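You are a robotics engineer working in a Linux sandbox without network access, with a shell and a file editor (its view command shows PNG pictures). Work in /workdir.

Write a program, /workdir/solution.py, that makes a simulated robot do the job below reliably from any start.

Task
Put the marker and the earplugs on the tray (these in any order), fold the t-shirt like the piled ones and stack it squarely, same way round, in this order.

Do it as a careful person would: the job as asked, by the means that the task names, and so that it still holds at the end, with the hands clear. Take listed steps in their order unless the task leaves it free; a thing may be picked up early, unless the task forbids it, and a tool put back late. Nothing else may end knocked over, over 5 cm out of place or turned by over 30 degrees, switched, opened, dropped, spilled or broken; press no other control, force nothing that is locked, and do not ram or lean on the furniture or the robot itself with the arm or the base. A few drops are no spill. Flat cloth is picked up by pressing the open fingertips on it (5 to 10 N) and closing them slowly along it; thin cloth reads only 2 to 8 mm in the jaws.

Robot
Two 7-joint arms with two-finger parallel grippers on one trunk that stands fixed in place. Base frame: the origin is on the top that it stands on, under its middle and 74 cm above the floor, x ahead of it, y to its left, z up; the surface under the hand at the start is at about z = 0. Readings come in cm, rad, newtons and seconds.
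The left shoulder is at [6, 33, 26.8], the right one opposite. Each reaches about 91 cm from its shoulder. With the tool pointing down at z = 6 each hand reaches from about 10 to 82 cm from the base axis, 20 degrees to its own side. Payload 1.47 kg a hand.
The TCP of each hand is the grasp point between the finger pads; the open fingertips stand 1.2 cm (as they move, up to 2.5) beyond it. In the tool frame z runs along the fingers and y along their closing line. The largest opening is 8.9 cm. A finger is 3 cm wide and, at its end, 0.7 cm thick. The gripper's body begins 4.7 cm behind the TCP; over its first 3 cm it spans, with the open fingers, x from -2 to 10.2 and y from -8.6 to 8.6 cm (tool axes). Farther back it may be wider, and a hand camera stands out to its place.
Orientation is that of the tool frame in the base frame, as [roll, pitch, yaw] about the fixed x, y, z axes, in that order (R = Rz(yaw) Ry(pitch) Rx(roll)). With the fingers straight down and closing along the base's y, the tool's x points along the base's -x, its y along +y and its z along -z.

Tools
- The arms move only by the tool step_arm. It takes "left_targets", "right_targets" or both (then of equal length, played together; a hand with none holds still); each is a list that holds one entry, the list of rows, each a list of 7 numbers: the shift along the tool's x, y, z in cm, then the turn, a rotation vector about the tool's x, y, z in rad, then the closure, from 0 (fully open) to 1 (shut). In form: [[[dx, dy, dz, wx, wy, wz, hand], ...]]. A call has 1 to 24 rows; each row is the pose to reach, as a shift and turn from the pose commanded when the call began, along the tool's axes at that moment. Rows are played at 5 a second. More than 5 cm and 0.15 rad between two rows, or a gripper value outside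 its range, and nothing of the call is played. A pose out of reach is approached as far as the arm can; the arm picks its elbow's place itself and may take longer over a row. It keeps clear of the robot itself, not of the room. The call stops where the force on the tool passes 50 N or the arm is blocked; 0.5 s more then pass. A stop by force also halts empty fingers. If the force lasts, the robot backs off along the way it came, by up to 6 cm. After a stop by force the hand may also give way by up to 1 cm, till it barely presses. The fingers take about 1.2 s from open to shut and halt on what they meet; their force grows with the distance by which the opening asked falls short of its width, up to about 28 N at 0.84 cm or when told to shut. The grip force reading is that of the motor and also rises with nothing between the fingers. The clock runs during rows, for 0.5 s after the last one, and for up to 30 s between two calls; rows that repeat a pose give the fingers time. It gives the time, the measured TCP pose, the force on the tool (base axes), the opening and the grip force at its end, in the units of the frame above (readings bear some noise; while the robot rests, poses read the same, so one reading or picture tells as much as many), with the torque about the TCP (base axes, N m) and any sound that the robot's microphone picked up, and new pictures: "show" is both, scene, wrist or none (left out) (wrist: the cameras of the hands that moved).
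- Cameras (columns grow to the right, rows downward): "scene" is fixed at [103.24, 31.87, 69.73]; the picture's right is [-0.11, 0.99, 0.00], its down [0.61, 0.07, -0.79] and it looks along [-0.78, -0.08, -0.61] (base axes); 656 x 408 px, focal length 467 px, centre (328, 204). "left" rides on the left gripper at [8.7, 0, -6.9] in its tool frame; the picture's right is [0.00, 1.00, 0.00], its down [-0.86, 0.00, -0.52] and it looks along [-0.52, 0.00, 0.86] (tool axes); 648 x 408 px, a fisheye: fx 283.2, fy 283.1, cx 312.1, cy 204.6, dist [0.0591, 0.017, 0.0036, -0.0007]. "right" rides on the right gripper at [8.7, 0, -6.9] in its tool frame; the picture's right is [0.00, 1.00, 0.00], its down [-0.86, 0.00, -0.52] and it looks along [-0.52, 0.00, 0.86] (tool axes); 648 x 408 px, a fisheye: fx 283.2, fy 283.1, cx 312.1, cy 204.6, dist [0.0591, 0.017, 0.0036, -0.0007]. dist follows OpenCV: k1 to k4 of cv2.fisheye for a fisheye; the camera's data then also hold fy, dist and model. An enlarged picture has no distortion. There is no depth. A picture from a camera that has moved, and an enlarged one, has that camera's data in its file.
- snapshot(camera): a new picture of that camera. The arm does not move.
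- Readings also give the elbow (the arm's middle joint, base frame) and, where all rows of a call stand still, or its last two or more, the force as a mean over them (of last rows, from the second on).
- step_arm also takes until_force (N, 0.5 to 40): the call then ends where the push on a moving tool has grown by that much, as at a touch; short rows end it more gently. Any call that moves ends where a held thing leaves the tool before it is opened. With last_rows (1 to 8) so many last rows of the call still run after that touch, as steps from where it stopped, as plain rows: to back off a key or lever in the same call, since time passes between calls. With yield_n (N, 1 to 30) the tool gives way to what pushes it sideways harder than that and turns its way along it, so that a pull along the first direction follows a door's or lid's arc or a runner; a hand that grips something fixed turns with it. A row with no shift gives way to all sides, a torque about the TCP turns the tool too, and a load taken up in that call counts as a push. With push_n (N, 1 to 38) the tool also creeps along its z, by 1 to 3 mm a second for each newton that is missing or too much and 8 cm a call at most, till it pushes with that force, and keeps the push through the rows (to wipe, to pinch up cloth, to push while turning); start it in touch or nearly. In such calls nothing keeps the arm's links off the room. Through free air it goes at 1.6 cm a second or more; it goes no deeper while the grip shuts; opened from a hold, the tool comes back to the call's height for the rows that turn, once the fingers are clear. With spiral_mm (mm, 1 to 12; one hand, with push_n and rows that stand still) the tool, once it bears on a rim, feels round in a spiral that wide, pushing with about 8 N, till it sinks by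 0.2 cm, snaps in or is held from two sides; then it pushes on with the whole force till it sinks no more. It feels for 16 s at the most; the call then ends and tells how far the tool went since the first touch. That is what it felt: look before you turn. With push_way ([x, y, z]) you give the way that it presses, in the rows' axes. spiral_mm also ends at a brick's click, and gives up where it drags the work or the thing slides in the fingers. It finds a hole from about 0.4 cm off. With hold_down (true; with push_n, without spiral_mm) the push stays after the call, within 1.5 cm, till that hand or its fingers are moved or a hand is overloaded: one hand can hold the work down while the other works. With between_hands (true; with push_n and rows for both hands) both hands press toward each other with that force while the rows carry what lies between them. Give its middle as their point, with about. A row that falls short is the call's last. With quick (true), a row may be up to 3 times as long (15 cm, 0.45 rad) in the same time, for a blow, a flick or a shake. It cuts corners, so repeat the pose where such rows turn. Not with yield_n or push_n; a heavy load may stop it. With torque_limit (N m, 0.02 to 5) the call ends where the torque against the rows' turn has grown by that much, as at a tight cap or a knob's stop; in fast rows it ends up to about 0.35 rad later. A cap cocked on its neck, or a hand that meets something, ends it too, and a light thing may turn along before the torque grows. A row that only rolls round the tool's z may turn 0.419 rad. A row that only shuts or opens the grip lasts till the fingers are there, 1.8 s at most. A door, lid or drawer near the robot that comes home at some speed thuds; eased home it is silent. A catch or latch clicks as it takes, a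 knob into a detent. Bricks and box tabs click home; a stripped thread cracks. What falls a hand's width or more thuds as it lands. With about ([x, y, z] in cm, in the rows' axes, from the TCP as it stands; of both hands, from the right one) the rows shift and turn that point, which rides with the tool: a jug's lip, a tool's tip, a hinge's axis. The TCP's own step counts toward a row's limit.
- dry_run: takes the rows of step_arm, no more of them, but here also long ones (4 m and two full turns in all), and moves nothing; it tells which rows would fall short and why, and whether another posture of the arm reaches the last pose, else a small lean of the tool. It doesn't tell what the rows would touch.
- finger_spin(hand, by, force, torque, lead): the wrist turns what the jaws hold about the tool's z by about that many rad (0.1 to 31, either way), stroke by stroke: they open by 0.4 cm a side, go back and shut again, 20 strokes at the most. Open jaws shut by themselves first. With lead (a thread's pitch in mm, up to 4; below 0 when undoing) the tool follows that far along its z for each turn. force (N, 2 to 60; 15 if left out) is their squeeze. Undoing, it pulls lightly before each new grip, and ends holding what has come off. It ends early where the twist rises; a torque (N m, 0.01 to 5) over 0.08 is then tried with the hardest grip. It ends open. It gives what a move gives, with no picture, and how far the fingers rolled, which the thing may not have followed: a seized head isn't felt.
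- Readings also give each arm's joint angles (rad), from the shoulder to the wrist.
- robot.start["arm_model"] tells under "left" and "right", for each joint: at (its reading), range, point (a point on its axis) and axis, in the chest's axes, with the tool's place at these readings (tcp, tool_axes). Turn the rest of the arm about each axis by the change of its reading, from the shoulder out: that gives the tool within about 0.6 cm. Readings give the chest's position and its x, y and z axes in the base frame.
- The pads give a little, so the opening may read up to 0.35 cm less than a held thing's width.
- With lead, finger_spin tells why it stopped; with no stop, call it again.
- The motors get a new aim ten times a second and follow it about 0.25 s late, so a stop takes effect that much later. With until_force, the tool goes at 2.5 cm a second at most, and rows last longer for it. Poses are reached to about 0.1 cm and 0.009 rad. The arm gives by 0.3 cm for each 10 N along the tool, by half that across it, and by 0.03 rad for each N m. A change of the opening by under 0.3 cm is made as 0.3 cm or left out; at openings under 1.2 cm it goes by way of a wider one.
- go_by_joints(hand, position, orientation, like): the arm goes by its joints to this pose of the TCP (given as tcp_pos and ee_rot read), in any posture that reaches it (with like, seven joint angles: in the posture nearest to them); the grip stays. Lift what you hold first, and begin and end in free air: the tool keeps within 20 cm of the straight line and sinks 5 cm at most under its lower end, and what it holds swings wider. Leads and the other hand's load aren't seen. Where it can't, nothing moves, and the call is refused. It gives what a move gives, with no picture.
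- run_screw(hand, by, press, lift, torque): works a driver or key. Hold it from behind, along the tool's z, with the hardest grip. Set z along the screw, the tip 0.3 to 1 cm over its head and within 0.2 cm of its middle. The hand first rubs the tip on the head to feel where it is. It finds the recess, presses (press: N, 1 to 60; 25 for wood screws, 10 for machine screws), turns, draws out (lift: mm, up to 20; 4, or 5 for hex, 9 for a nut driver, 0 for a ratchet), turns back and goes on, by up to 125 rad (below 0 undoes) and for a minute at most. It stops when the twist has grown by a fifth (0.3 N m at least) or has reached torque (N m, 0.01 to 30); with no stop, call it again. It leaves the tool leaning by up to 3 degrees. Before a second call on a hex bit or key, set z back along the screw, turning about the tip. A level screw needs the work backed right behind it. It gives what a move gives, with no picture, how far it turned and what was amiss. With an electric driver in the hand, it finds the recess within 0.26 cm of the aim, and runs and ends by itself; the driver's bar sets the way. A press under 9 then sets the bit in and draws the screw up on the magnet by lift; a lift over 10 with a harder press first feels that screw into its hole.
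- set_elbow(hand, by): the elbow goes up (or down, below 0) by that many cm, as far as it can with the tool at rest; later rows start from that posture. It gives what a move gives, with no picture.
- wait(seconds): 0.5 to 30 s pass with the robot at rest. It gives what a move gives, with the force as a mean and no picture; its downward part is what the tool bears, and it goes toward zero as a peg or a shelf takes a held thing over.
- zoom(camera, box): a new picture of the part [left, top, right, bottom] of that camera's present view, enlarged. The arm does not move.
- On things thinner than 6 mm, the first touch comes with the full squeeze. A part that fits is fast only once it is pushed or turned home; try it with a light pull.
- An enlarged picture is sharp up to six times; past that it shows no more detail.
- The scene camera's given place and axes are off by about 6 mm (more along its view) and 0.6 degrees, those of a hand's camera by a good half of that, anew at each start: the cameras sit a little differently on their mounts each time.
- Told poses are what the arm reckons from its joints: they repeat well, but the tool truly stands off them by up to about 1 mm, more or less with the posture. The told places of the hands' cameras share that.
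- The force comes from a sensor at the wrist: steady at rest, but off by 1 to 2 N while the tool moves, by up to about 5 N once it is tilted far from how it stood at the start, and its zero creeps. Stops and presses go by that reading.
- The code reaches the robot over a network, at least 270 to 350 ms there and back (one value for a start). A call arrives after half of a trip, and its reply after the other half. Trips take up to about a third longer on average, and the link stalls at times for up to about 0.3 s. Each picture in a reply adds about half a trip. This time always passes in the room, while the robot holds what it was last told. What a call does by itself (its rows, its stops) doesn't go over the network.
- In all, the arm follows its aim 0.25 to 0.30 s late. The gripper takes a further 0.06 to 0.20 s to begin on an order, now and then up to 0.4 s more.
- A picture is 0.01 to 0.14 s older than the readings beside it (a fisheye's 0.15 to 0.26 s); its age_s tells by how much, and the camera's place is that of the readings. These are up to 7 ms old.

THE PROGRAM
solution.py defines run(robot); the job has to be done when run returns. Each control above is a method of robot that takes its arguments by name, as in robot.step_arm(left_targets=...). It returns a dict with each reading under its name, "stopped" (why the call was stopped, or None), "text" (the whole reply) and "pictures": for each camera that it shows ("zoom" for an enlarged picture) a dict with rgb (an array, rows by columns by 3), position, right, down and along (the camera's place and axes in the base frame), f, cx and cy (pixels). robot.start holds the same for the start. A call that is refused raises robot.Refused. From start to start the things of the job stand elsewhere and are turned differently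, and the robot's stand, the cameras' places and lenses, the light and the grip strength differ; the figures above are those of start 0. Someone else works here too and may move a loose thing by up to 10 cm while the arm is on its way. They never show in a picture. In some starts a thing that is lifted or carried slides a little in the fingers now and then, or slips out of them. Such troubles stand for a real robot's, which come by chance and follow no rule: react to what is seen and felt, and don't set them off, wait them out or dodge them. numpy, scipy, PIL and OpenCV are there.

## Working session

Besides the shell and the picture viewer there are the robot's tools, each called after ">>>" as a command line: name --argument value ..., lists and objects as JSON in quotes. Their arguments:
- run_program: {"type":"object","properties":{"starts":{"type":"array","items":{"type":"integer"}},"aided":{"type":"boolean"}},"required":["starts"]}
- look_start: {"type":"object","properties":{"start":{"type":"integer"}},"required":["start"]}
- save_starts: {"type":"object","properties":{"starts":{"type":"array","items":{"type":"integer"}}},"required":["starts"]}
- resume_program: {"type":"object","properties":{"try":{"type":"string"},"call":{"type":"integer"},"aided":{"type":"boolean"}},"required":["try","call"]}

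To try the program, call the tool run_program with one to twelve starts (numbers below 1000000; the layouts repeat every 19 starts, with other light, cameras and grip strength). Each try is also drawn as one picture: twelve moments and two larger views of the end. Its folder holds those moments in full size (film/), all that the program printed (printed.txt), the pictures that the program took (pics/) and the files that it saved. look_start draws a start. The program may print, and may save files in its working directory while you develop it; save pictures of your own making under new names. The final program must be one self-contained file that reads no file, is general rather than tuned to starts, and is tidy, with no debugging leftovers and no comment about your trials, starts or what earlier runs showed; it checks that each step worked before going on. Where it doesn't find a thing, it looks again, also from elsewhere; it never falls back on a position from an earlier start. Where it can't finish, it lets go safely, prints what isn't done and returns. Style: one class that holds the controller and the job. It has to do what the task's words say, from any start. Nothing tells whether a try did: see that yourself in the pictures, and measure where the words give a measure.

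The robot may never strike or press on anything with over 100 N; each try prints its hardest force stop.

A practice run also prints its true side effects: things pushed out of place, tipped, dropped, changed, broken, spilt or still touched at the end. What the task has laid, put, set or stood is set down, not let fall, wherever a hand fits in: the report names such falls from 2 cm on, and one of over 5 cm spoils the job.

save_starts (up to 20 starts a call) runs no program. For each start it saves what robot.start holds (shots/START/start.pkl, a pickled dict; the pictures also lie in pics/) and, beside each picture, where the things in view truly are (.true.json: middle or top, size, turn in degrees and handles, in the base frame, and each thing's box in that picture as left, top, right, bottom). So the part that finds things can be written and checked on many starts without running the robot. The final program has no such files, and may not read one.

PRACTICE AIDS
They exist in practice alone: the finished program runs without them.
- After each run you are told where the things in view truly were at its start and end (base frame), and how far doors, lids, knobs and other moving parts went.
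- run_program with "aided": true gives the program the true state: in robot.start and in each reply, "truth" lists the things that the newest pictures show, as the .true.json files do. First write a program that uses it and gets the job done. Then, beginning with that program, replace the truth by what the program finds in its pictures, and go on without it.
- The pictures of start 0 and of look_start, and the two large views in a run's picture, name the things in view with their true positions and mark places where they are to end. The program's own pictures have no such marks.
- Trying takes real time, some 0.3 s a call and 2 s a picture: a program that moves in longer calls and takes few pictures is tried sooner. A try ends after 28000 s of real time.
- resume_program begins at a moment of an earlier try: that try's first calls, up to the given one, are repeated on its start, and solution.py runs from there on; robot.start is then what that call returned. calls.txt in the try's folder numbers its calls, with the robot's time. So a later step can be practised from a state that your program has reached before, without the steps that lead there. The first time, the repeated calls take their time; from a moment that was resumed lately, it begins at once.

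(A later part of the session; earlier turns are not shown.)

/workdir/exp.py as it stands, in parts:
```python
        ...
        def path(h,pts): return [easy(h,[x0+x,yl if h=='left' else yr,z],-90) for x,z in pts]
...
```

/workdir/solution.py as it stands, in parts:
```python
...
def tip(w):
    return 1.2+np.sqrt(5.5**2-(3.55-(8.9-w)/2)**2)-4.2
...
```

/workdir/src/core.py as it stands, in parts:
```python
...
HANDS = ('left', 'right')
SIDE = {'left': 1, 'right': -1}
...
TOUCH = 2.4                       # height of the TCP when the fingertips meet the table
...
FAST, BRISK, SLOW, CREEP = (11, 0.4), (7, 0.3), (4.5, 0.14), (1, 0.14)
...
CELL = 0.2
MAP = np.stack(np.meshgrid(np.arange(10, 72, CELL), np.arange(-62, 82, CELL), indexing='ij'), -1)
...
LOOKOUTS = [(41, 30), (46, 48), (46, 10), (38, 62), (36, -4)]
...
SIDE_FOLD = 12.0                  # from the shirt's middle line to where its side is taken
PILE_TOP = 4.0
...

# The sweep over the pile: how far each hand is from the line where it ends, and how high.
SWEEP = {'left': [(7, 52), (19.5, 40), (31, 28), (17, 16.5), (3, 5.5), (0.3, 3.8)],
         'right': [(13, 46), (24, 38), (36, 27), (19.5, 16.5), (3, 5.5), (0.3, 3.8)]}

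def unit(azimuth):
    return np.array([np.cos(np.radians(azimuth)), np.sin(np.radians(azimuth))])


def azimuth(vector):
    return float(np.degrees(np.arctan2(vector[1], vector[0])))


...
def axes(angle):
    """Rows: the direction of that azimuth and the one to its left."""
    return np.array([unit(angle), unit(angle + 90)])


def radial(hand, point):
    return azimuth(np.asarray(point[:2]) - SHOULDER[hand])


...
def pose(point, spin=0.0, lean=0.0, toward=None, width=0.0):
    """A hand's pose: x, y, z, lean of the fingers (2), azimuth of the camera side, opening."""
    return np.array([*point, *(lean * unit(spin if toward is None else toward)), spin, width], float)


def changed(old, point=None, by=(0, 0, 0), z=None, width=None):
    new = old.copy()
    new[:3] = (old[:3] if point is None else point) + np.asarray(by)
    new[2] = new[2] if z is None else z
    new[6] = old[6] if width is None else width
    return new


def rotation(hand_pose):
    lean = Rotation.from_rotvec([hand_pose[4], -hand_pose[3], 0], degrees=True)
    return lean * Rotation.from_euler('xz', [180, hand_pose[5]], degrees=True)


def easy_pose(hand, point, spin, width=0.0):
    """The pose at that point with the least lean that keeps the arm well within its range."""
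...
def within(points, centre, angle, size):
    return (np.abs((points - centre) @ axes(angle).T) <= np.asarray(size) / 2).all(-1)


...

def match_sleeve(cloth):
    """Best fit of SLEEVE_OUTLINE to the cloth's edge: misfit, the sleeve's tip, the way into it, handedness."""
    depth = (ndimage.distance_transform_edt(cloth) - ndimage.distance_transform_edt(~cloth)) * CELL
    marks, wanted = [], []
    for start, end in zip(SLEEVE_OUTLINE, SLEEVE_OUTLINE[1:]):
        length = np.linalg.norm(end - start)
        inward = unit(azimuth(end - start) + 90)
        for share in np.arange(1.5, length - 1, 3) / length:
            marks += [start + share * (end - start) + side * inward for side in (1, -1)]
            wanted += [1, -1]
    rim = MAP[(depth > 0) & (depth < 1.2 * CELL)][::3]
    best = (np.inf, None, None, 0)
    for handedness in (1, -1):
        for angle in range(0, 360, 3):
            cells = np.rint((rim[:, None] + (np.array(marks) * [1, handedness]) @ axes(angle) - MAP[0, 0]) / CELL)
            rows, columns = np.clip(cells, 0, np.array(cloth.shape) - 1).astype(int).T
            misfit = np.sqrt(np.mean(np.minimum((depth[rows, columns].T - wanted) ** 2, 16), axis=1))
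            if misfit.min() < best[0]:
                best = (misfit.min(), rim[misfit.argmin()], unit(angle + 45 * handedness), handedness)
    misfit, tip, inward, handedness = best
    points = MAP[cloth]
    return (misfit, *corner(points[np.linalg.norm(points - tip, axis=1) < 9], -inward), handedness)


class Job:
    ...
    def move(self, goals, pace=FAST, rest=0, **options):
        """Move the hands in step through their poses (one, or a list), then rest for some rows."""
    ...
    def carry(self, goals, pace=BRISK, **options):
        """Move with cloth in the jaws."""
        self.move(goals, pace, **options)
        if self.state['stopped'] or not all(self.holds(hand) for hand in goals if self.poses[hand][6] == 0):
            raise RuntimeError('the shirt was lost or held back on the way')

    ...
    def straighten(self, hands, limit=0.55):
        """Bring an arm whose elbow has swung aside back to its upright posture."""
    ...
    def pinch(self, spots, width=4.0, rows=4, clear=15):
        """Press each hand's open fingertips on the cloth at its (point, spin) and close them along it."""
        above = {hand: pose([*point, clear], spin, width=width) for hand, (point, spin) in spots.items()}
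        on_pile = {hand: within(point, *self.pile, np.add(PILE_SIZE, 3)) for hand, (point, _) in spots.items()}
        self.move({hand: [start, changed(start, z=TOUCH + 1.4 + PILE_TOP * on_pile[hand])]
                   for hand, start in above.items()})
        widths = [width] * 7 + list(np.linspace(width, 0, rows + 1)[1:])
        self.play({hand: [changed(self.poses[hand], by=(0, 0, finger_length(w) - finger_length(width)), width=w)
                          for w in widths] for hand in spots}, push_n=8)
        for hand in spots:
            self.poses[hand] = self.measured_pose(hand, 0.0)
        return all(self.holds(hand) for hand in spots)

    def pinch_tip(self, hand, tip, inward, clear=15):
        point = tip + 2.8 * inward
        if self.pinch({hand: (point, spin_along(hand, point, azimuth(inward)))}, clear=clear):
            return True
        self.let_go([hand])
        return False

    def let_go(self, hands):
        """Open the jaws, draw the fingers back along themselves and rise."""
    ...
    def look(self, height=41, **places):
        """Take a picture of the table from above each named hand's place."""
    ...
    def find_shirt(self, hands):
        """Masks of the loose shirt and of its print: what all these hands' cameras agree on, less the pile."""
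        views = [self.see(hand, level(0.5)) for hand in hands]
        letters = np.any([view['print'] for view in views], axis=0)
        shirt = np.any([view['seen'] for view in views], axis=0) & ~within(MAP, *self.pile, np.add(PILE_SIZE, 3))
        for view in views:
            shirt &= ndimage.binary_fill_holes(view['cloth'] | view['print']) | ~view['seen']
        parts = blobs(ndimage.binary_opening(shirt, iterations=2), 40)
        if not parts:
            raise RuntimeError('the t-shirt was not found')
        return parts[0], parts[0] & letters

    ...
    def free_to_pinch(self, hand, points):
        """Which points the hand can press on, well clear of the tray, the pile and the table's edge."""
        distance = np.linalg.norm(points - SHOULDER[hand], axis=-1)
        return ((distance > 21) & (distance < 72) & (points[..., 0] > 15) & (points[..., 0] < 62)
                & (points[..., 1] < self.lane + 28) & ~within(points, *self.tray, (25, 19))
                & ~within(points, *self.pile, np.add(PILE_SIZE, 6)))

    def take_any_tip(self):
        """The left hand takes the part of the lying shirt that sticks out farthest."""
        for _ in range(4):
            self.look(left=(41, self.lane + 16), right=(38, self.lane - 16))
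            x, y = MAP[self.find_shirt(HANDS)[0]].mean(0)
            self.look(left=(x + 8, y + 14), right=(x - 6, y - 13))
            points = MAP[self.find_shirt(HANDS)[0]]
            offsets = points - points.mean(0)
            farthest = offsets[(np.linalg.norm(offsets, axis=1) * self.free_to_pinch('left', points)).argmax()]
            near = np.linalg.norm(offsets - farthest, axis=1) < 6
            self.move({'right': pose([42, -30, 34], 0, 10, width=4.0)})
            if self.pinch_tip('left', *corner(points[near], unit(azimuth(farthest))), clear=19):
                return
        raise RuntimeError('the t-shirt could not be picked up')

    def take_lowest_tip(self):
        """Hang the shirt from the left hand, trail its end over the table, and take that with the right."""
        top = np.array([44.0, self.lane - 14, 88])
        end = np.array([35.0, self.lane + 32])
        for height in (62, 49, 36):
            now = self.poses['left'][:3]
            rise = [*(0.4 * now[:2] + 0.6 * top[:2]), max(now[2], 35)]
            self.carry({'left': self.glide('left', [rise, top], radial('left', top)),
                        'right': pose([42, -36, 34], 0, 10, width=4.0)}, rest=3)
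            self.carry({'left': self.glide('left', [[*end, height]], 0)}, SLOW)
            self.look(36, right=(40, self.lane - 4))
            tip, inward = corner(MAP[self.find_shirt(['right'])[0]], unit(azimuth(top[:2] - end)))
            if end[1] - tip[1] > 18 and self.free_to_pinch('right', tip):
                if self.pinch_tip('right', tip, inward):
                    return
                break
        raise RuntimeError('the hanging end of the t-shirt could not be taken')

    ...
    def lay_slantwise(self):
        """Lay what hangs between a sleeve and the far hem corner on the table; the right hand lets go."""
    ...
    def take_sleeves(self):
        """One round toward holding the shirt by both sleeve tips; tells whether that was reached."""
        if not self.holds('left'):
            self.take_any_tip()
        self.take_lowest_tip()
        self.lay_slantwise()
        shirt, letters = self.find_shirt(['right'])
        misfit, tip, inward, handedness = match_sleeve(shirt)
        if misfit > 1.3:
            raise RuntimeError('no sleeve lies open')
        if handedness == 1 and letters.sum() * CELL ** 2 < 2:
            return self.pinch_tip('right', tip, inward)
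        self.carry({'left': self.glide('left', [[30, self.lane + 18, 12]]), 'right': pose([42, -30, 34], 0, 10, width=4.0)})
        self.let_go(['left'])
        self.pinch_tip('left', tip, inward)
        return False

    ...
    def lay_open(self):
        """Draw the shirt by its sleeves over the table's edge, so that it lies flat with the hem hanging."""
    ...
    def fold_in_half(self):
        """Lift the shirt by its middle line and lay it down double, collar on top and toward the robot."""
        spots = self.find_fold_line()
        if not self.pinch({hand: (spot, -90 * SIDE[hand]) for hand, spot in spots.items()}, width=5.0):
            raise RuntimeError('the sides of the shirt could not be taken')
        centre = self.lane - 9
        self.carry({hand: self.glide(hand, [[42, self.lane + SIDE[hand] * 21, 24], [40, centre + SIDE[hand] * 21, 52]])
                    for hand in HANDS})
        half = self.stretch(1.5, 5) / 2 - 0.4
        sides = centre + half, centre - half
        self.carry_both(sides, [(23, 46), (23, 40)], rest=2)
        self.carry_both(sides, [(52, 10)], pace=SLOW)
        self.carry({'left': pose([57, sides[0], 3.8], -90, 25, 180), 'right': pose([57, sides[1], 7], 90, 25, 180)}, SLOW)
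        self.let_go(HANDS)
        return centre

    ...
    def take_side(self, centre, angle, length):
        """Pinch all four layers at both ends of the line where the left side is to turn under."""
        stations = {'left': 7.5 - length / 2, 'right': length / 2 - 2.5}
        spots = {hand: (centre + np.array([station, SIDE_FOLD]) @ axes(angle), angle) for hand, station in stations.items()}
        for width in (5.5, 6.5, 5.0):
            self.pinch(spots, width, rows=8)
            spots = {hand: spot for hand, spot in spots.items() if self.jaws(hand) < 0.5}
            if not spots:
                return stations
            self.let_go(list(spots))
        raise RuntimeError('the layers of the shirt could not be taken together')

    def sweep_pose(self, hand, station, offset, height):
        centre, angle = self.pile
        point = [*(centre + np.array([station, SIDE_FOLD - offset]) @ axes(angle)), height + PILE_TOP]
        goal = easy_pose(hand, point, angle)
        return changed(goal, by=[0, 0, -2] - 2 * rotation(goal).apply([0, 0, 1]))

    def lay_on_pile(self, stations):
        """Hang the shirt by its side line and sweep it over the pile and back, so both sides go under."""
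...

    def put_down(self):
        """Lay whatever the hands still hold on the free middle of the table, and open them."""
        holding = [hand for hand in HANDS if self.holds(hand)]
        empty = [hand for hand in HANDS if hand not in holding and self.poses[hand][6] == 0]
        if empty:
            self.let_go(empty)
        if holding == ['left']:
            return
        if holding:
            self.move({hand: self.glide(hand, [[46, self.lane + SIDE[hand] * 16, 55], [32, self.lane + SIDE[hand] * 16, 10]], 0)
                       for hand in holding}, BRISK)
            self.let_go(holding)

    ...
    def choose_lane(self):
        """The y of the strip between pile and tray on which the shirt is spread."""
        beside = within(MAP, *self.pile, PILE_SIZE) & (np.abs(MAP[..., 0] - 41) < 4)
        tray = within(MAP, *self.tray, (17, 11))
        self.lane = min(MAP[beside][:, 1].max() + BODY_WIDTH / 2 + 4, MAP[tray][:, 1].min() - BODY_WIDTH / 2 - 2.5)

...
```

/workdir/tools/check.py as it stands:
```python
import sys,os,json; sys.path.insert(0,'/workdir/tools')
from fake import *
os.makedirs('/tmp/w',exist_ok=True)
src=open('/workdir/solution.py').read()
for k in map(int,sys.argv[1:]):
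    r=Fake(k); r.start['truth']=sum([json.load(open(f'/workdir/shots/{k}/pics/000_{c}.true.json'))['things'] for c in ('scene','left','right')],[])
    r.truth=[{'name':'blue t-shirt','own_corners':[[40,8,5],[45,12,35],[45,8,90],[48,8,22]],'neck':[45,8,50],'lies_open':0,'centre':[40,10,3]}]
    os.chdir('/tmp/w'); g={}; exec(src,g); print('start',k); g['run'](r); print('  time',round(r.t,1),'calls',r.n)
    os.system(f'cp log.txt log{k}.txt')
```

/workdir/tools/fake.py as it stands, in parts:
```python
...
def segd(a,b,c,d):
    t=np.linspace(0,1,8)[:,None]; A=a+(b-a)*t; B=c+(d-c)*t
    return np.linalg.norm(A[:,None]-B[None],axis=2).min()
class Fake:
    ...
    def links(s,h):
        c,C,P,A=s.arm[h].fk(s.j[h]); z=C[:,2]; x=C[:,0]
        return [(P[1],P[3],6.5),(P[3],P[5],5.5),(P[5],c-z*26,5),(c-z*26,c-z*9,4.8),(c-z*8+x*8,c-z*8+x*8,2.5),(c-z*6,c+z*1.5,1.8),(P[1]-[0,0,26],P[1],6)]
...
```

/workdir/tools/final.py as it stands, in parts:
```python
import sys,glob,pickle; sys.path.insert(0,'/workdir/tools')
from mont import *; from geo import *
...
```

View /workdir/view/a.png

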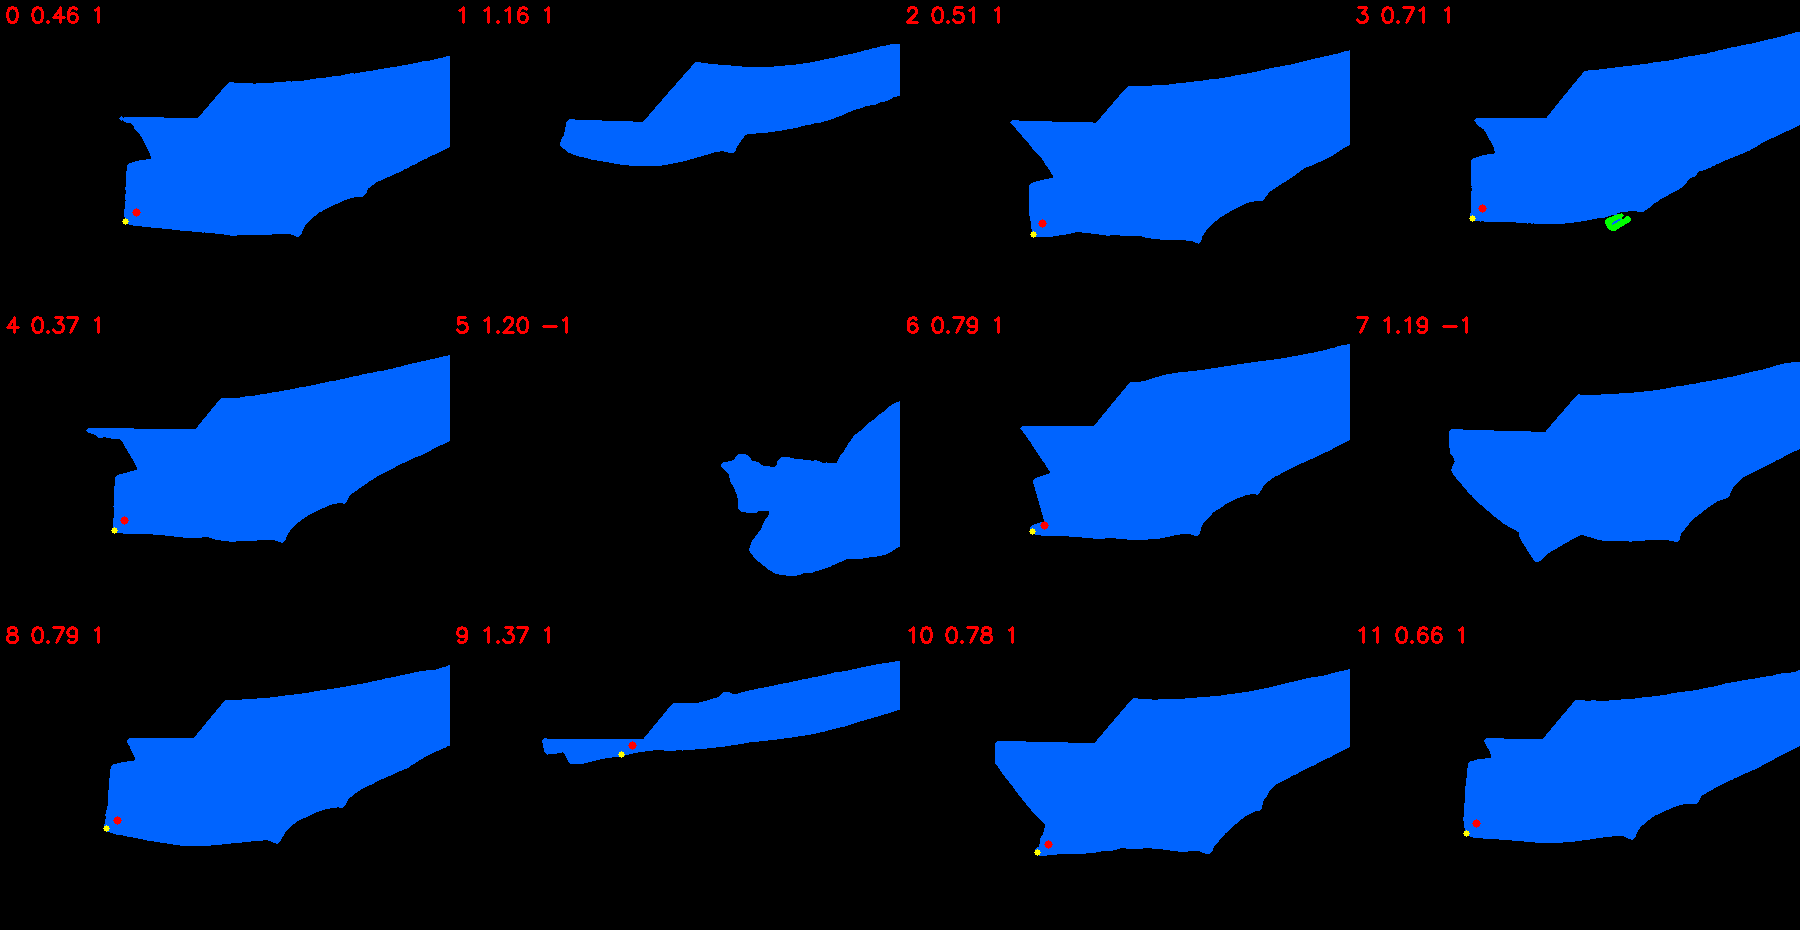

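```bash
cd /workdir && python3 - <<'E'
s=open('src/core.py').read()
s=s.replace("if misfit > 1.3:","if misfit > 1.0:")
s=s.replace("""    rim = MAP[(depth > 0) & (depth < 1.2 * CELL)][::3]
""","""    rim = MAP[(depth > 0) & (depth < 1.2 * CELL) & allowed][::3]
    if not len(rim):
        raise RuntimeError('no edge of the shirt is within reach')
""").replace("def match_sleeve(cloth):","def match_sleeve(cloth, allowed):")
s=s.replace("match_sleeve(shirt)","match_sleeve(shirt, self.free_to_pinch('left', MAP) | self.free_to_pinch('right', MAP))")
s=s.replace("""        letters = np.any([view['print'] for view in views], axis=0)
""","""        letters = np.any([view['print'] for view in views], axis=0) & ~within(MAP, *self.tray, (21, 15))
""")
open('src/core.py','w').write(s)
E
cat > src/dev.py <<'E'


# ===================== development only =====================
import sys, time, pickle, functools
LOG = open('log.txt', 'w'); T0 = time.time(); STACK = []
def note(*a): print('   ', *a, file=LOG, flush=True)
def brief(v):
    if isinstance(v, np.ndarray): return f'<{int(v.sum())}>' if v.size > 30 else str(np.round(v, 2).tolist())
    if isinstance(v, (float, np.floating)): return f'{v:.2f}'
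    if isinstance(v, (tuple, list)): return '(' + ', '.join(map(brief, v)) + ')'
    if isinstance(v, dict): return '{' + ', '.join(f'{k}:{brief(x)}' for k, x in v.items()) + '}'
    return getattr(v, '__name__', str(v))
class Spy:
    SCENES = True
    def __init__(s, robot): s.r = robot; s.start = robot.start; s.Refused = robot.Refused; s.n = 0; s.job = None
    def __getattr__(s, name):
        def call(**kw):
            if name == 'step_arm' and s.SCENES and 'show' not in kw and STACK[-1:] == ['carry']: kw['show'] = 'scene'
            L = getattr(s.r, name)(**kw); s.n += 1
            f = lambda v: ' '.join(f'{x:.1f}' for x in v)
            tag = '.'.join(STACK[-2:])
            if 'left_tcp_pos' in L:
                print(f"#{s.n} t={L['t']:.1f}/{time.time()-T0:.0f} {tag}", '' if name == 'step_arm' else name,
                      *[f"|{h[0].upper()} {f(L[h+'_tcp_pos'])} w{L[h+'_gripper_width']} F {f(L[h+'_ft_force'])}" for h in HANDS],
                      (L['stopped'] or '')[:80], file=LOG, flush=True)
                for line in L['text'].split('\n'):
                    if 'short' in line or 'thud' in line: note('TEXT', line[:200])
                for h in HANDS:
                    e = L[h + '_elbow']
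                    if e[0] < -11 or (h == 'right' and e[0] < 0 and e[1] < -44): note('ELBOW', h, e)
            if L.get('pictures'):
                j = s.job
                pickle.dump({'pictures': L['pictures'], 'truth': L.get('truth'), 'state': {k: v for k, v in L.items() if k not in ('pictures', 'truth')},
                             'tint': dict(j.table_tint), 'pile': j.pile, 'tray': j.tray, 'lane': j.lane}, open(f'{s.n:03d}_{tag}.pkl', 'wb'))
                for t in L.get('truth') or []:
                    if 'own_corners' in t and 'folded' not in t['name']: note('      HS', t['own_corners'], 'N', t['neck'])
            return L
        return call
def traced(name, fn, quiet=False):
    @functools.wraps(fn)
    def inner(*a, **k):
        STACK.append(name)
        try: out = fn(*a, **k)
        except RuntimeError as e:
            note('!!', name, e); raise
        finally: STACK.pop()
        if out is not None and not quiet: note('=', name, brief(out))
        return out
    return inner
for _n, _f in list(vars(Job).items()):
    if callable(_f) and _n not in ('__init__', 'jaws', 'measured_pose', 'play', 'move', 'glide', 'holds', 'see', 'across_tray', 'free_to_pinch', 'sweep_pose', 'carry_both', 'run', 'search'):
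        setattr(Job, _n, traced(_n, _f))
match_sleeve = traced('match_sleeve', match_sleeve); fit_line = traced('fit_line', fit_line); corner = traced('corner', corner)
STARTS = [40.65,35.52,34.59,39.58,35.18,38.71,18.65,35.79,32.64,37.16,40.82,34.05,36.38,36.84,35.49,43.43,41.07,36.89,43.66]
def which(robot): return int(np.argmin(np.abs(np.array(STARTS) - robot.start['left_tcp_pos'][0])))
def make(robot, cls=None):
    spy = Spy(robot); spy.job = (cls or Job)(spy); return spy.job
def run(robot):
    make(robot).run()
E
cat > src/kin_test.py <<'E'

class Dry(Job):
    """all motions without cloth"""
    def holds(s, hand): return s.poses[hand][6] == 0
    def stretch(s, force, most):
        a = unit(azimuth(s.poses['left'][:2] - s.poses['right'][:2]))
        s.move({h: changed(s.poses[h], by=(*(SIDE[h] * 3 * a), 0)) for h in HANDS}, SLOW)
        return float(np.linalg.norm(s.poses['left'][:3] - s.poses['right'][:3]))
    def find_shirt(s, hands):
        m = np.linalg.norm(MAP - s.blob[0], axis=-1) < s.blob[1]
        return m | (np.linalg.norm(MAP - s.blob[2], axis=-1) < 3), m & False
def run(robot):
    k = which(robot); j = make(robot, Dry)
    piles = [(40,-27,97),(36,-28,85),(39,-32,81),(36,-34,76),(38,-33,84),(40,-28,99),(37,-24,106),(42,-28,92),(37,-30,99),(40,-32,92),(42,-29,90),(37,-27,98)]
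    trays = [(48,56),(43,60),(48,56),(51,50),(49,47),(46,65),(47,66),(51,63),(43,56),(45,62),(48,51),(43,55)]
    j.pile = (np.array(piles[k][:2], float) + [0.7, 0], piles[k][2] - 90.); j.tray = (np.array(trays[k], float), 30.)
    j.look(left=LOOKOUTS[0], right=(35, -28)); j.choose_lane(); print('lane', j.lane)
    def say(n): print(' --', n, j.robot.n)
    j.blob = ((30, 18), 10, (22, 10) if k % 2 else (37, 27)); say('any'); j.take_any_tip()
    j.blob = ((41, j.lane + 12), 10, (42, j.lane + 1)); say('low'); j.take_lowest_tip(); say('slant'); j.lay_slantwise()
    j.pinch_tip('right', np.array([54, j.lane - 21]), unit(135)); say('open'); j.lay_open()
    def fl():
        j.look(left=(43, j.lane + 15), right=(43, j.lane - 15))
        view = pose([65 + 6.5, j.lane + 8, 4], width=4.0); j.move({'left': [changed(view, z=20), view]}); j.move({'left': changed(view, z=20)})
        return {h: np.array([41, j.lane + SIDE[h] * 22.3]) for h in HANDS}
    j.find_fold_line = fl; say('half'); c = j.fold_in_half(); j.look(43, left=(41, c + 38), right=(35, c + 4))
    j.jaws = lambda h: 0.7
    say('side'); st = j.take_side(np.array([38.5, c]), 0., 35.6); say('pile'); j.lay_on_pile(st); j.look(43, left=(41, 20), right=j.pile[0] - [3, 0])
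E
cat src/core.py src/dev.py src/kin_test.py > solution.py && python3 tools/check.py 0 3 6 7 2>&1 | tail -80
```

```text
start 0
lane 16.300000000000708
 -- any 1
 -- low 7
 -- slant 12
 -- open 20
 -- half 26
 -- side 39
  !! call 40 {'left wall': (-12.75, 4)}
 -- pile 41
  !! call 42 {'left wall': (-9.51, 3)}
  !! call 44 {'left pole': (-4.28, 12), 'arms': (-1.25, 12)}
  !! call 45 {'left pole': (-3.8, 1), 'arms': (-1.19, 12)}
  !! call 46 {'left pole': (-2.66, 4), 'arms': (-0.31, 1)}
  !! call 47 {'left pole': (-0.92, 1), 'arms': (-3.24, 2)}
  time 113.7 calls 49
start 3
lane 8.900000000000603
 -- any 1
  !! call 5 {'shelf': (-46.42, 4)}
  !! call 6 {'left wall': (-10.55, 3)}
 -- low 7
  !! call 8 {'shelf': (-47.53, 18)}
  !! call 10 {'shelf': (-45.45, 1)}
 -- slant 12
 -- open 20
 -- half 26
 -- side 39
  !! call 40 {'left wall': (-9.68, 2)}
 -- pile 41
  !! call 44 {'arms': (1.77, 12), 'left lim7': (0.09, 12)}
  !! call 45 {'arms': (2.63, 1)}
  time 114.1 calls 49
start 6
lane 21.30000000000078
 -- any 1
 -- low 7
  !! call 8 {'shelf': (-44.76, 3)}
 -- slant 12
 -- open 20
 -- half 26
 -- side 39
  !! call 40 {'left wall': (-13.7, 4), 'right short': (-2.58, 4)}
  !! call 41 {'right short': (-1.69, 13)}
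 -- pile 41
  !! call 42 {'left wall': (-9.54, 1), 'arms': (2.86, 4)}
  !! call 43 {'left pole': (1.29, 7)}
  !! call 44 {'left pole': (-6.92, 10), 'arms': (1.03, 8)}
  !! call 45 {'left pole': (-5.3, 9), 'arms': (-1.83, 7), 'left wall': (-10.34, 13)}
  !! call 46 {'left wall': (-10.34, 1), 'left pole': (-2.17, 4), 'arms': (-0.23, 4)}
  !! call 47 {'left wall': (-9.96, 1), 'left pole': (-5.37, 2), 'arms': (-3.45, 2)}
  !! call 48 {'left wall': (-9.43, 1), 'left pole': (-1.81, 1), 'arms': (1.61, 1)}
  time 114.1 calls 49
start 7
lane 14.700000000000685
 -- any 1
  !! call 5 {'shelf': (-46.43, 4)}
  !! call 6 {'left wall': (-10.6, 3)}
 -- low 7
  !! call 8 {'shelf': (-47.54, 17)}
  !! call 10 {'shelf': (-45.69, 1)}
 -- slant 12
 -- open 20
 -- half 26
 -- side 39
  !! call 40 {'left wall': (-11.53, 3)}
 -- pile 41
  !! call 44 {'arms': (-4.67, 12), 'left lim3': (0.11, 12)}
  !! call 45 {'left lim3': (0.11, 1), 'arms': (-2.93, 12)}
  !! call 46 {'arms': (-2.48, 1)}
  !! call 47 {'arms': (-5.2, 2)}
  time 114.3 calls 49
```

```bash
cd /workdir && cat > /tmp/opt.py <<'E'
import sys; sys.path.insert(0,'/workdir/src'); sys.path.insert(0,'/workdir/tools')
from core import *; from fake import Fake, segd
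F=Fake(0)
def put(h,q):
    out=radial(h,q); like=np.array([-SIDE[h]*np.radians(out),-0.3,0,1.8,0,1.4,SIDE[h]*np.radians(q[5]-out)])
    a=F.arm[h]; R=rotation(q).as_matrix(); best=None
    # planar posture: keep joints 3 and 5 near zero
    j=like.copy()
    for it in range(8):
        j[2]*=0.3; j[4]*=0.3; j[0]=0.5*(j[0]+like[0]); j,e=a.ik(j,q[:3],R,it=30)
    F.j[h]=j; return e,F.links(h),j
piles=[(40,-27,97),(36,-34,76),(38,-33,84),(37,-24,106),(42,-28,92),(40,-32,92)]
st={'left':-10.3,'right':15.3}
for i,(l,r) in enumerate(zip([(2,57)]+SWEEP['left'],[(2,57)]+SWEEP['right'])):
    print('point',i,l,r)
    for p in piles:
        c=np.array(p[:2])+[0.7,0]; ang=p[2]-90
        def P(h,s,lean):
            pt=[*(c+np.array([st[h],12-s[0]])@axes(ang)),s[1]+4]; g=easy_pose(h,pt,ang) if lean is None else pose(pt,ang,lean,radial(h,pt))
            return changed(g,by=[0,0,-2]-2*rotation(g).apply([0,0,1]))
        qr=P('right',r,None); er,LR,jr=put('right',qr); row=[]
        for lean in (None,20,35,50,65,80,95):
            q=P('left',l,lean); e,LL,j=put('left',q)
            gap=min(segd(a,b,c_,d)-r_-q_ for a,b,r_ in LL for c_,d,q_ in LR)
            pole=min(segd(a,b,np.array([0,0,0.]),np.array([0,0,90.]))-r_-3 for a,b,r_ in LL[:6])
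            row.append(f"{np.hypot(*q[3:5]):.0f}:"+(f"{gap:5.1f}/{pole:4.1f}" if e<0.3 else '     -    '))
        print('  ',p,f'R lean {np.hypot(*qr[3:5]):.0f}',' '.join(row))
E
python3 /tmp/opt.py
```

```text
point 0 (2, 57) (2, 57)
   (40, -27, 97) R lean 42 47:  4.5/11.3 20:     -     35:  2.5/11.2 50:  5.0/11.1 65:  6.3/10.7 80:  6.4/11.1 95:  6.5/10.7
   (36, -34, 76) R lean 38 51:  7.6/10.3 20:     -     35:  5.2/10.2 50:  7.5/10.2 65:  8.3/10.0 80:  8.4/10.5 95:  8.5/ 9.9
   (38, -33, 84) R lean 39 52:  6.2/10.3 20:     -     35:  3.5/10.3 50:  5.9/10.3 65:  7.0/10.1 80:  7.1/10.6 95:  7.2/10.1
   (37, -24, 106) R lean 39 44:  3.8/ 9.3 20:     -     35:  2.2/ 9.2 50:  4.9/ 9.6 65:  6.1/ 9.0 80:  6.2/ 9.5 95:  6.3/ 9.0
   (42, -28, 92) R lean 44 49:  5.2/12.2 20:     -     35:  2.9/12.2 50:  5.3/12.2 65:  6.5/11.9 80:  6.6/12.4 95:  6.7/11.8
   (40, -32, 92) R lean 41 53:  4.6/10.4 20:     -     35:  1.5/10.4 50:  4.0/10.4 65:  5.8/10.3 80:  5.9/10.8 95:  6.0/10.3
point 1 (7, 52) (13, 46)
   (40, -27, 97) R lean 20 45:  4.1/ 9.9 20:     -     35:  2.6/10.0 50:  4.8/10.1 65:  5.8/10.9 80:  5.9/ 9.9 95:  6.0/10.4
   (36, -34, 76) R lean 13 49:  6.5/ 8.6 20:     -     35:  4.6/ 8.5 50:  6.6/ 8.6 65:  7.3/ 9.7 80:  7.4/ 8.7 95:  7.5/ 9.0
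   (38, -33, 84) R lean 16 50:  5.2/ 9.0 20:     -     35:  2.9/ 8.9 50:  5.2/ 9.0 65:  6.3/10.2 80:  6.5/ 9.1 95:  6.6/ 9.3
   (37, -24, 106) R lean 17 42:  2.9/ 8.9 20:     -     35:  1.8/ 8.8 50:  4.2/ 8.6 65:  5.3/ 9.5 80:  5.4/ 8.8 95:  5.5/ 9.2
   (42, -28, 92) R lean 22 47:  5.1/10.9 20:     -     35:  3.3/10.9 50:  5.5/10.9 65:  6.4/12.0 80:  6.6/11.0 95:  6.6/11.2
   (40, -32, 92) R lean 19 52:  3.7/ 9.5 20:     -     35:  1.2/ 9.5 50:  3.4/ 9.5 65:  5.2/10.5 80:  5.3/ 9.4 95:  5.4/ 9.8
point 2 (19.5, 40) (24, 38)
   (40, -27, 97) R lean 8 51:  2.6/ 8.7 20:     -     35: -1.2/ 8.7 50:  2.4/ 8.7 65:  5.2/ 8.8 80:  7.6/ 9.1 95:  8.4/ 9.1
   (36, -34, 76) R lean 0 53:  2.7/ 5.9 20:     -     35: -0.6/ 5.9 50:  2.5/ 5.9 65:  3.0/ 5.9 80:  3.5/ 6.5 95:  3.7/ 6.3
   (38, -33, 84) R lean 3 57:  3.1/ 6.7 20:     -     35: -1.6/ 6.7 50:  1.7/ 6.8 65:  4.0/ 6.8 80:  4.5/ 7.5 95:  4.9/ 7.3
   (37, -24, 106) R lean 5 46:  1.2/ 8.7 20:     -     35: -1.7/ 8.7 50:  2.1/ 8.5 65:  4.9/ 8.3 80:  7.3/ 9.0 95:  7.9/ 8.7
   (42, -28, 92) R lean 10 52:  3.3/ 9.1 20:     -     35: -0.6/ 9.1 50:  2.9/ 9.1 65:  5.7/ 9.1 80:  8.1/ 9.6 95:  9.2/ 9.6
   (40, -32, 92) R lean 8 61:  3.3/ 7.8 20:     -     35: -2.4/ 8.2 50:  1.0/ 7.9 65:  4.1/ 7.8 80:  6.2/ 8.5 95:  6.9/ 8.5
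point 3 (31, 28) (36, 27)
   (40, -27, 97) R lean 0 73:  5.1/ 8.0 20:     -     35:     -     50:  2.0/ 8.4 65:  4.2/ 8.4 80:  6.0/ 7.6 95:  7.8/ 6.8
   (36, -34, 76) R lean 0 73:  0.2/ 4.0 20:     -     35:     -     50: -1.2/ 4.9 65: -0.4/ 4.3 80:  0.3/ 3.9 95:  1.0/ 3.2
   (38, -33, 84) R lean 0 74:  1.8/ 5.3 20:     -     35:     -     50: -0.3/ 5.3 65:  1.1/ 5.6 80:  2.5/ 5.0 95:  3.6/ 4.7
   (37, -24, 106) R lean 0 69:  5.6/ 8.6 20:     -     35: -3.4/ 7.2 50:  2.8/ 9.0 65:  5.2/ 8.7 80:  6.9/ 8.3 95:  8.5/ 7.1
   (42, -28, 92) R lean 1 73:  5.3/ 8.0 20:     -     35:     -     50:  2.2/ 8.2 65:  4.4/ 8.4 80:  6.1/ 7.6 95:  7.9/ 6.9
   (40, -32, 92) R lean 0 75:  3.4/ 6.1 20:     -     35:     -     50: -0.3/ 5.8 65:  2.1/ 6.3 80:  4.0/ 5.9 95:  6.0/ 6.8
point 4 (17, 16.5) (19.5, 16.5)
   (40, -27, 97) R lean 0 22:  1.1/ 9.5 20:  0.2/ 9.6 35:  7.4/ 9.6 50: 10.8/ 9.1 65: 12.1/ 8.9 80: 12.7/ 8.9 95: 12.7/ 7.9
   (36, -34, 76) R lean 0 25:  4.7/ 7.1 20:  2.3/ 7.3 35:  5.8/ 7.3 50:  6.6/ 6.5 65:  7.0/ 6.3 80:  7.2/ 6.4 95:  7.3/ 5.5
   (38, -33, 84) R lean 0 28:  4.7/ 8.1 20:  0.9/ 8.3 35:  6.5/ 8.2 50:  7.9/ 7.4 65:  8.7/ 7.3 80:  9.0/ 7.3 95:  9.0/ 6.3
   (37, -24, 106) R lean 0 18: -1.3/ 8.8 20: -0.4/ 8.8 35:  6.8/ 9.3 50: 10.6/ 8.5 65: 11.5/ 8.3 80: 11.9/ 8.4 95: 12.0/ 7.5
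   (42, -28, 92) R lean 0 24:  2.7/10.1 20:  0.8/10.1 35:  8.0/10.1 50: 11.4/ 9.7 65: 12.9/ 9.5 80: 13.8/ 9.5 95: 13.8/ 8.4
   (40, -32, 92) R lean 0 32:  5.1/ 9.1 20: -0.7/ 9.1 35:  6.4/ 9.2 50:  8.8/ 8.5 65: 10.2/ 8.1 80: 11.0/ 8.1 95: 11.1/ 7.2
point 5 (3, 5.5) (3, 5.5)
   (40, -27, 97) R lean 0 0: -0.7/11.3 20:  7.5/10.6 35: 13.0/10.5 50: 14.6/10.6 65: 16.1/10.5 80: 17.6/ 9.5 95:     -    
   (36, -34, 76) R lean 0 0:  1.3/10.4 20: 10.3/10.0 35: 14.7/ 9.7 50: 15.9/ 9.8 65: 16.4/ 9.6 80: 16.8/ 8.6 95:     -    
   (38, -33, 84) R lean 0 0:  0.1/10.5 20:  8.8/10.1 35: 14.2/ 9.9 50: 16.1/10.0 65: 16.6/ 9.8 80: 17.0/ 8.8 95:     -    
   (37, -24, 106) R lean 0 0: -0.6/ 9.6 20:  6.7/ 8.9 35: 11.9/ 9.2 50: 13.0/ 8.9 65: 14.2/ 8.9 80: 15.5/ 7.9 95:     -    
   (42, -28, 92) R lean 0 0: -0.7/12.1 20:  8.0/12.0 35: 13.8/11.7 50: 15.5/11.8 65: 17.3/11.6 80: 18.9/10.6 95:     -    
   (40, -32, 92) R lean 0 0: -0.9/10.5 20:  7.1/10.4 35: 13.4/10.1 50: 15.1/10.2 65: 16.8/10.0 80: 17.1/ 9.0 95:     -    
point 6 (0.3, 3.8) (0.3, 3.8)
   (40, -27, 97) R lean 0 0:  0.3/11.5 20:  8.6/10.9 35: 13.1/11.1 50: 14.7/10.9 65: 16.2/10.9 80: 17.7/-2.4 95:     -    
   (36, -34, 76) R lean 0 0:  2.4/11.1 20: 11.5/10.6 35: 14.9/10.6 50: 17.2/10.4 65: 18.6/10.4 80: 18.9/ 9.4 95:     -    
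   (38, -33, 84) R lean 0 0:  1.2/11.1 20: 10.0/10.7 35: 14.3/10.6 50: 16.2/10.4 65: 18.2/10.4 80: 18.9/ 9.4 95:     -    
   (37, -24, 106) R lean 0 0:  0.4/ 9.4 20:  7.9/ 9.1 35: 11.9/ 9.0 50: 13.0/ 9.5 65: 14.3/ 9.5 80:     -     95:     -    
   (42, -28, 92) R lean 0 0:  0.2/12.7 20:  9.1/12.3 35: 13.9/12.3 50: 15.7/12.2 65: 17.5/12.1 80:     -     95:     -    
   (40, -32, 92) R lean 0 0:  0.0/11.1 20:  8.3/10.7 35: 13.5/10.6 50: 15.2/10.5 65: 16.9/10.5 80: 18.5/ 9.4 95:     -    
```

```bash
cd /workdir && python3 - <<'E'
s=open('src/core.py').read()
a=s.index("# The sweep over the pile"); b=s.index("def unit")
s=s[:a]+"""# The sweep over the pile: each hand's distance from the line where it ends, its height and its lean.
SWEEP = {'left': [(2, 57, 65), (7, 52, 65), (19.5, 40, 70), (31, 28, 72), (17, 16.5, 50), (3, 5.5, 33), (0.3, 3.8, 30)],
         'right': [(2, 57, 42), (13, 46, 22), (24, 38, 12), (36, 27, 10), (19.5, 16.5, 0), (3, 5.5, 0), (0.3, 3.8, 0)]}
PARKED = (48, -30, 32)            # the right hand, while the left works alone


"""+s[b:]
s=s.replace("pose([42, -30, 34], 0, 10, width=4.0)","pose(PARKED, 0, 10, width=4.0)").replace("pose([42, -36, 34], 0, 10, width=4.0)","pose(PARKED, 0, 10, width=4.0)")
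a=s.index("    def sweep_pose"); b=s.index("    def put_down")
s=s[:a]+'''    def sweep_pose(self, hand, station, offset, height, lean):
        centre, angle = self.pile
        point = [*(centre + np.array([station, SIDE_FOLD - offset]) @ axes(angle)), height + PILE_TOP]
        goal = pose(point, angle, lean, radial(hand, point))
        return changed(goal, by=[0, 0, -2] - 2 * rotation(goal).apply([0, 0, 1]))

    def lay_on_pile(self, stations):
        """Hang the shirt by its side line and sweep it over the pile and back, so both sides go under."""
        lift = {}
        for hand, leans in (('left', (20, 60)), ('right', (15, 50))):
            points = self.poses[hand][:3] + [[1, -4, 20], [2, -14, 56]]
            lift[hand] = [pose(point, self.poses[hand][5], lean, radial(hand, point)) for point, lean in zip(points, leans)]
        self.carry(lift)
        sweep = {hand: [self.sweep_pose(hand, stations[hand], *stop) for stop in SWEEP[hand]] for hand in HANDS}
        self.carry({hand: way[0] for hand, way in sweep.items()}, SLOW, rest=4)
        self.carry({hand: way[1:4] for hand, way in sweep.items()}, SLOW)
        self.carry({hand: way[4:] for hand, way in sweep.items()}, SLOW)
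        self.let_go(HANDS)

'''+s[b:]
s=s.replace("centre = self.lane - 9\n","centre = float(np.clip(self.lane - 12.5, 2, 7))\n")
s=s.replace("""        self.move({hand: [start, changed(start, z=TOUCH + 1.4 + PILE_TOP * on_pile[hand])]
                   for hand, start in above.items()})
""","""        self.move(above)
        self.straighten(spots, 0.35)
        self.move({hand: changed(start, z=TOUCH + 1.4 + PILE_TOP * on_pile[hand]) for hand, start in above.items()})
""")
s=s.replace("self.pinch(spots, width, rows=8)","self.pinch(spots, width, rows=8, clear=10)")
s=s.replace("(52, 10)], pace","(53, 10)], pace").replace("pose([57, sides","pose([58, sides").replace("[(23, 46), (23, 40)]","[(24, 46), (24, 40)]")
open('src/core.py','w').write(s)
E
cat > src/real_kin.py <<'E'

class Dry(Job):
    def pinch_tip(s, hand, tip, inward, clear=15):
        note('P1', tip.round(1), inward.round(2)); print('P1', tip.round(1), inward.round(2)); return True
    def fold_and_stack(s):
        s.take_any_tip()
        s.holds = lambda h: True
        # probe beyond the pile's collar
        c, a = s.pile
        if which(s.robot) in (0, 7):
            for st in (-18.2, -12):
                q = pose([*(c + st * unit(a)), 10], a + 90, width=0.0)
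                s.move({'right': q}); s.move({'right': changed(q, z=3)}, CREEP, until_force=3); print('probe', st, s.state['right_tcp_pos']); s.move({'right': q})
        y = float(np.clip(s.lane - 12.5, 2, 7)) + 12
        s.move({'left': pose([30, y, 24], width=0.0), 'right': pose([55, y, 24], 0, 20, width=0.0)}); s.straighten(HANDS, 0.35)
        lift = {}
        for hand, lean, x in (('left', 60, 32), ('right', 50, 57)):
            p = [x, y - 14, 59]; lift[hand] = pose(p, 0, lean, radial(hand, p))
        s.move(lift, BRISK)
        st = {'left': -10.3, 'right': 15.3}
        for i in range(7):
            g = {h: s.sweep_pose(h, st[h], *SWEEP[h][i]) for h in HANDS}; t = s.state['t']
            s.move(g, SLOW, **({'show': 'scene'} if i in (3, 6) else {}))
            err = [round(float(np.linalg.norm(np.array(s.state[h + '_tcp_pos']) - g[h][:3])), 1) for h in HANDS]
            note('sweep', i, err, round(s.state['t'] - t, 1), [s.state[h + '_elbow'] for h in HANDS], np.round(s.state['left_joint angles'], 2).tolist())
        s.let_go(HANDS); s.look(43, left=(41, 20), right=s.pile[0] - [3, 0])
def run(robot):
    Spy.SCENES = False; make(robot, Dry).run()
E
cat src/core.py src/dev.py src/kin_test.py > solution.py && python3 tools/check.py 0 3 6 2>&1 | tail -80; cat src/core.py src/dev.py src/real_kin.py > solution.py
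```

```text
start 0
lane 16.300000000000708
 -- any 1
 -- low 8
 -- slant 14
 -- open 23
 -- half 29
 -- side 43
  !! call 44 {'left wall': (-11.6, 3)}
 -- pile 47
  !! call 48 {'left wall': (-9.83, 5)}
  !! call 53 {'arms': (0.16, 3)}
  time 116.8 calls 54
start 3
lane 8.900000000000603
 -- any 1
  !! call 6 {'left wall': (-10.55, 3)}
 -- low 8
 -- slant 14
 -- open 24
 -- half 30
 -- side 44
  !! call 45 {'left wall': (-9.92, 2)}
 -- pile 48
  !! call 51 {'arms': (1.83, 12)}
  !! call 52 {'arms': (2.66, 1)}
  !! call 54 {'arms': (2.71, 3)}
  time 121.0 calls 55
start 6
lane 21.30000000000078
 -- any 1
 -- low 9
 -- slant 15
 -- open 24
 -- half 30
 -- side 44
  !! call 45 {'left wall': (-10.37, 3)}
Traceback (most recent call last):
  File "/workdir/tools/check.py", line 8, in <module>
    os.chdir('/tmp/w'); g={}; exec(src,g); print('start',k); g['run'](r); print('  time',round(r.t,1),'calls',r.n)
                                                             ~~~~~~~~^^^
  File "<string>", line 842, in run
  File "<string>", line 798, in inner
  File "<string>", line 677, in take_side
  File "<string>", line 798, in inner
  File "<string>", line 312, in pinch
  File "<string>", line 798, in inner
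  File "<string>", line 301, in straighten
  File "<string>", line 774, in call
  File "/workdir/tools/fake.py", line 67, in go_by_joints
    s.j[hand],e=s.arm[hand].ik(np.array(like),*s.cmd[hand],it=100); s.t+=3; assert e<0.3
                                                                                   ^^^^^
AssertionError
```

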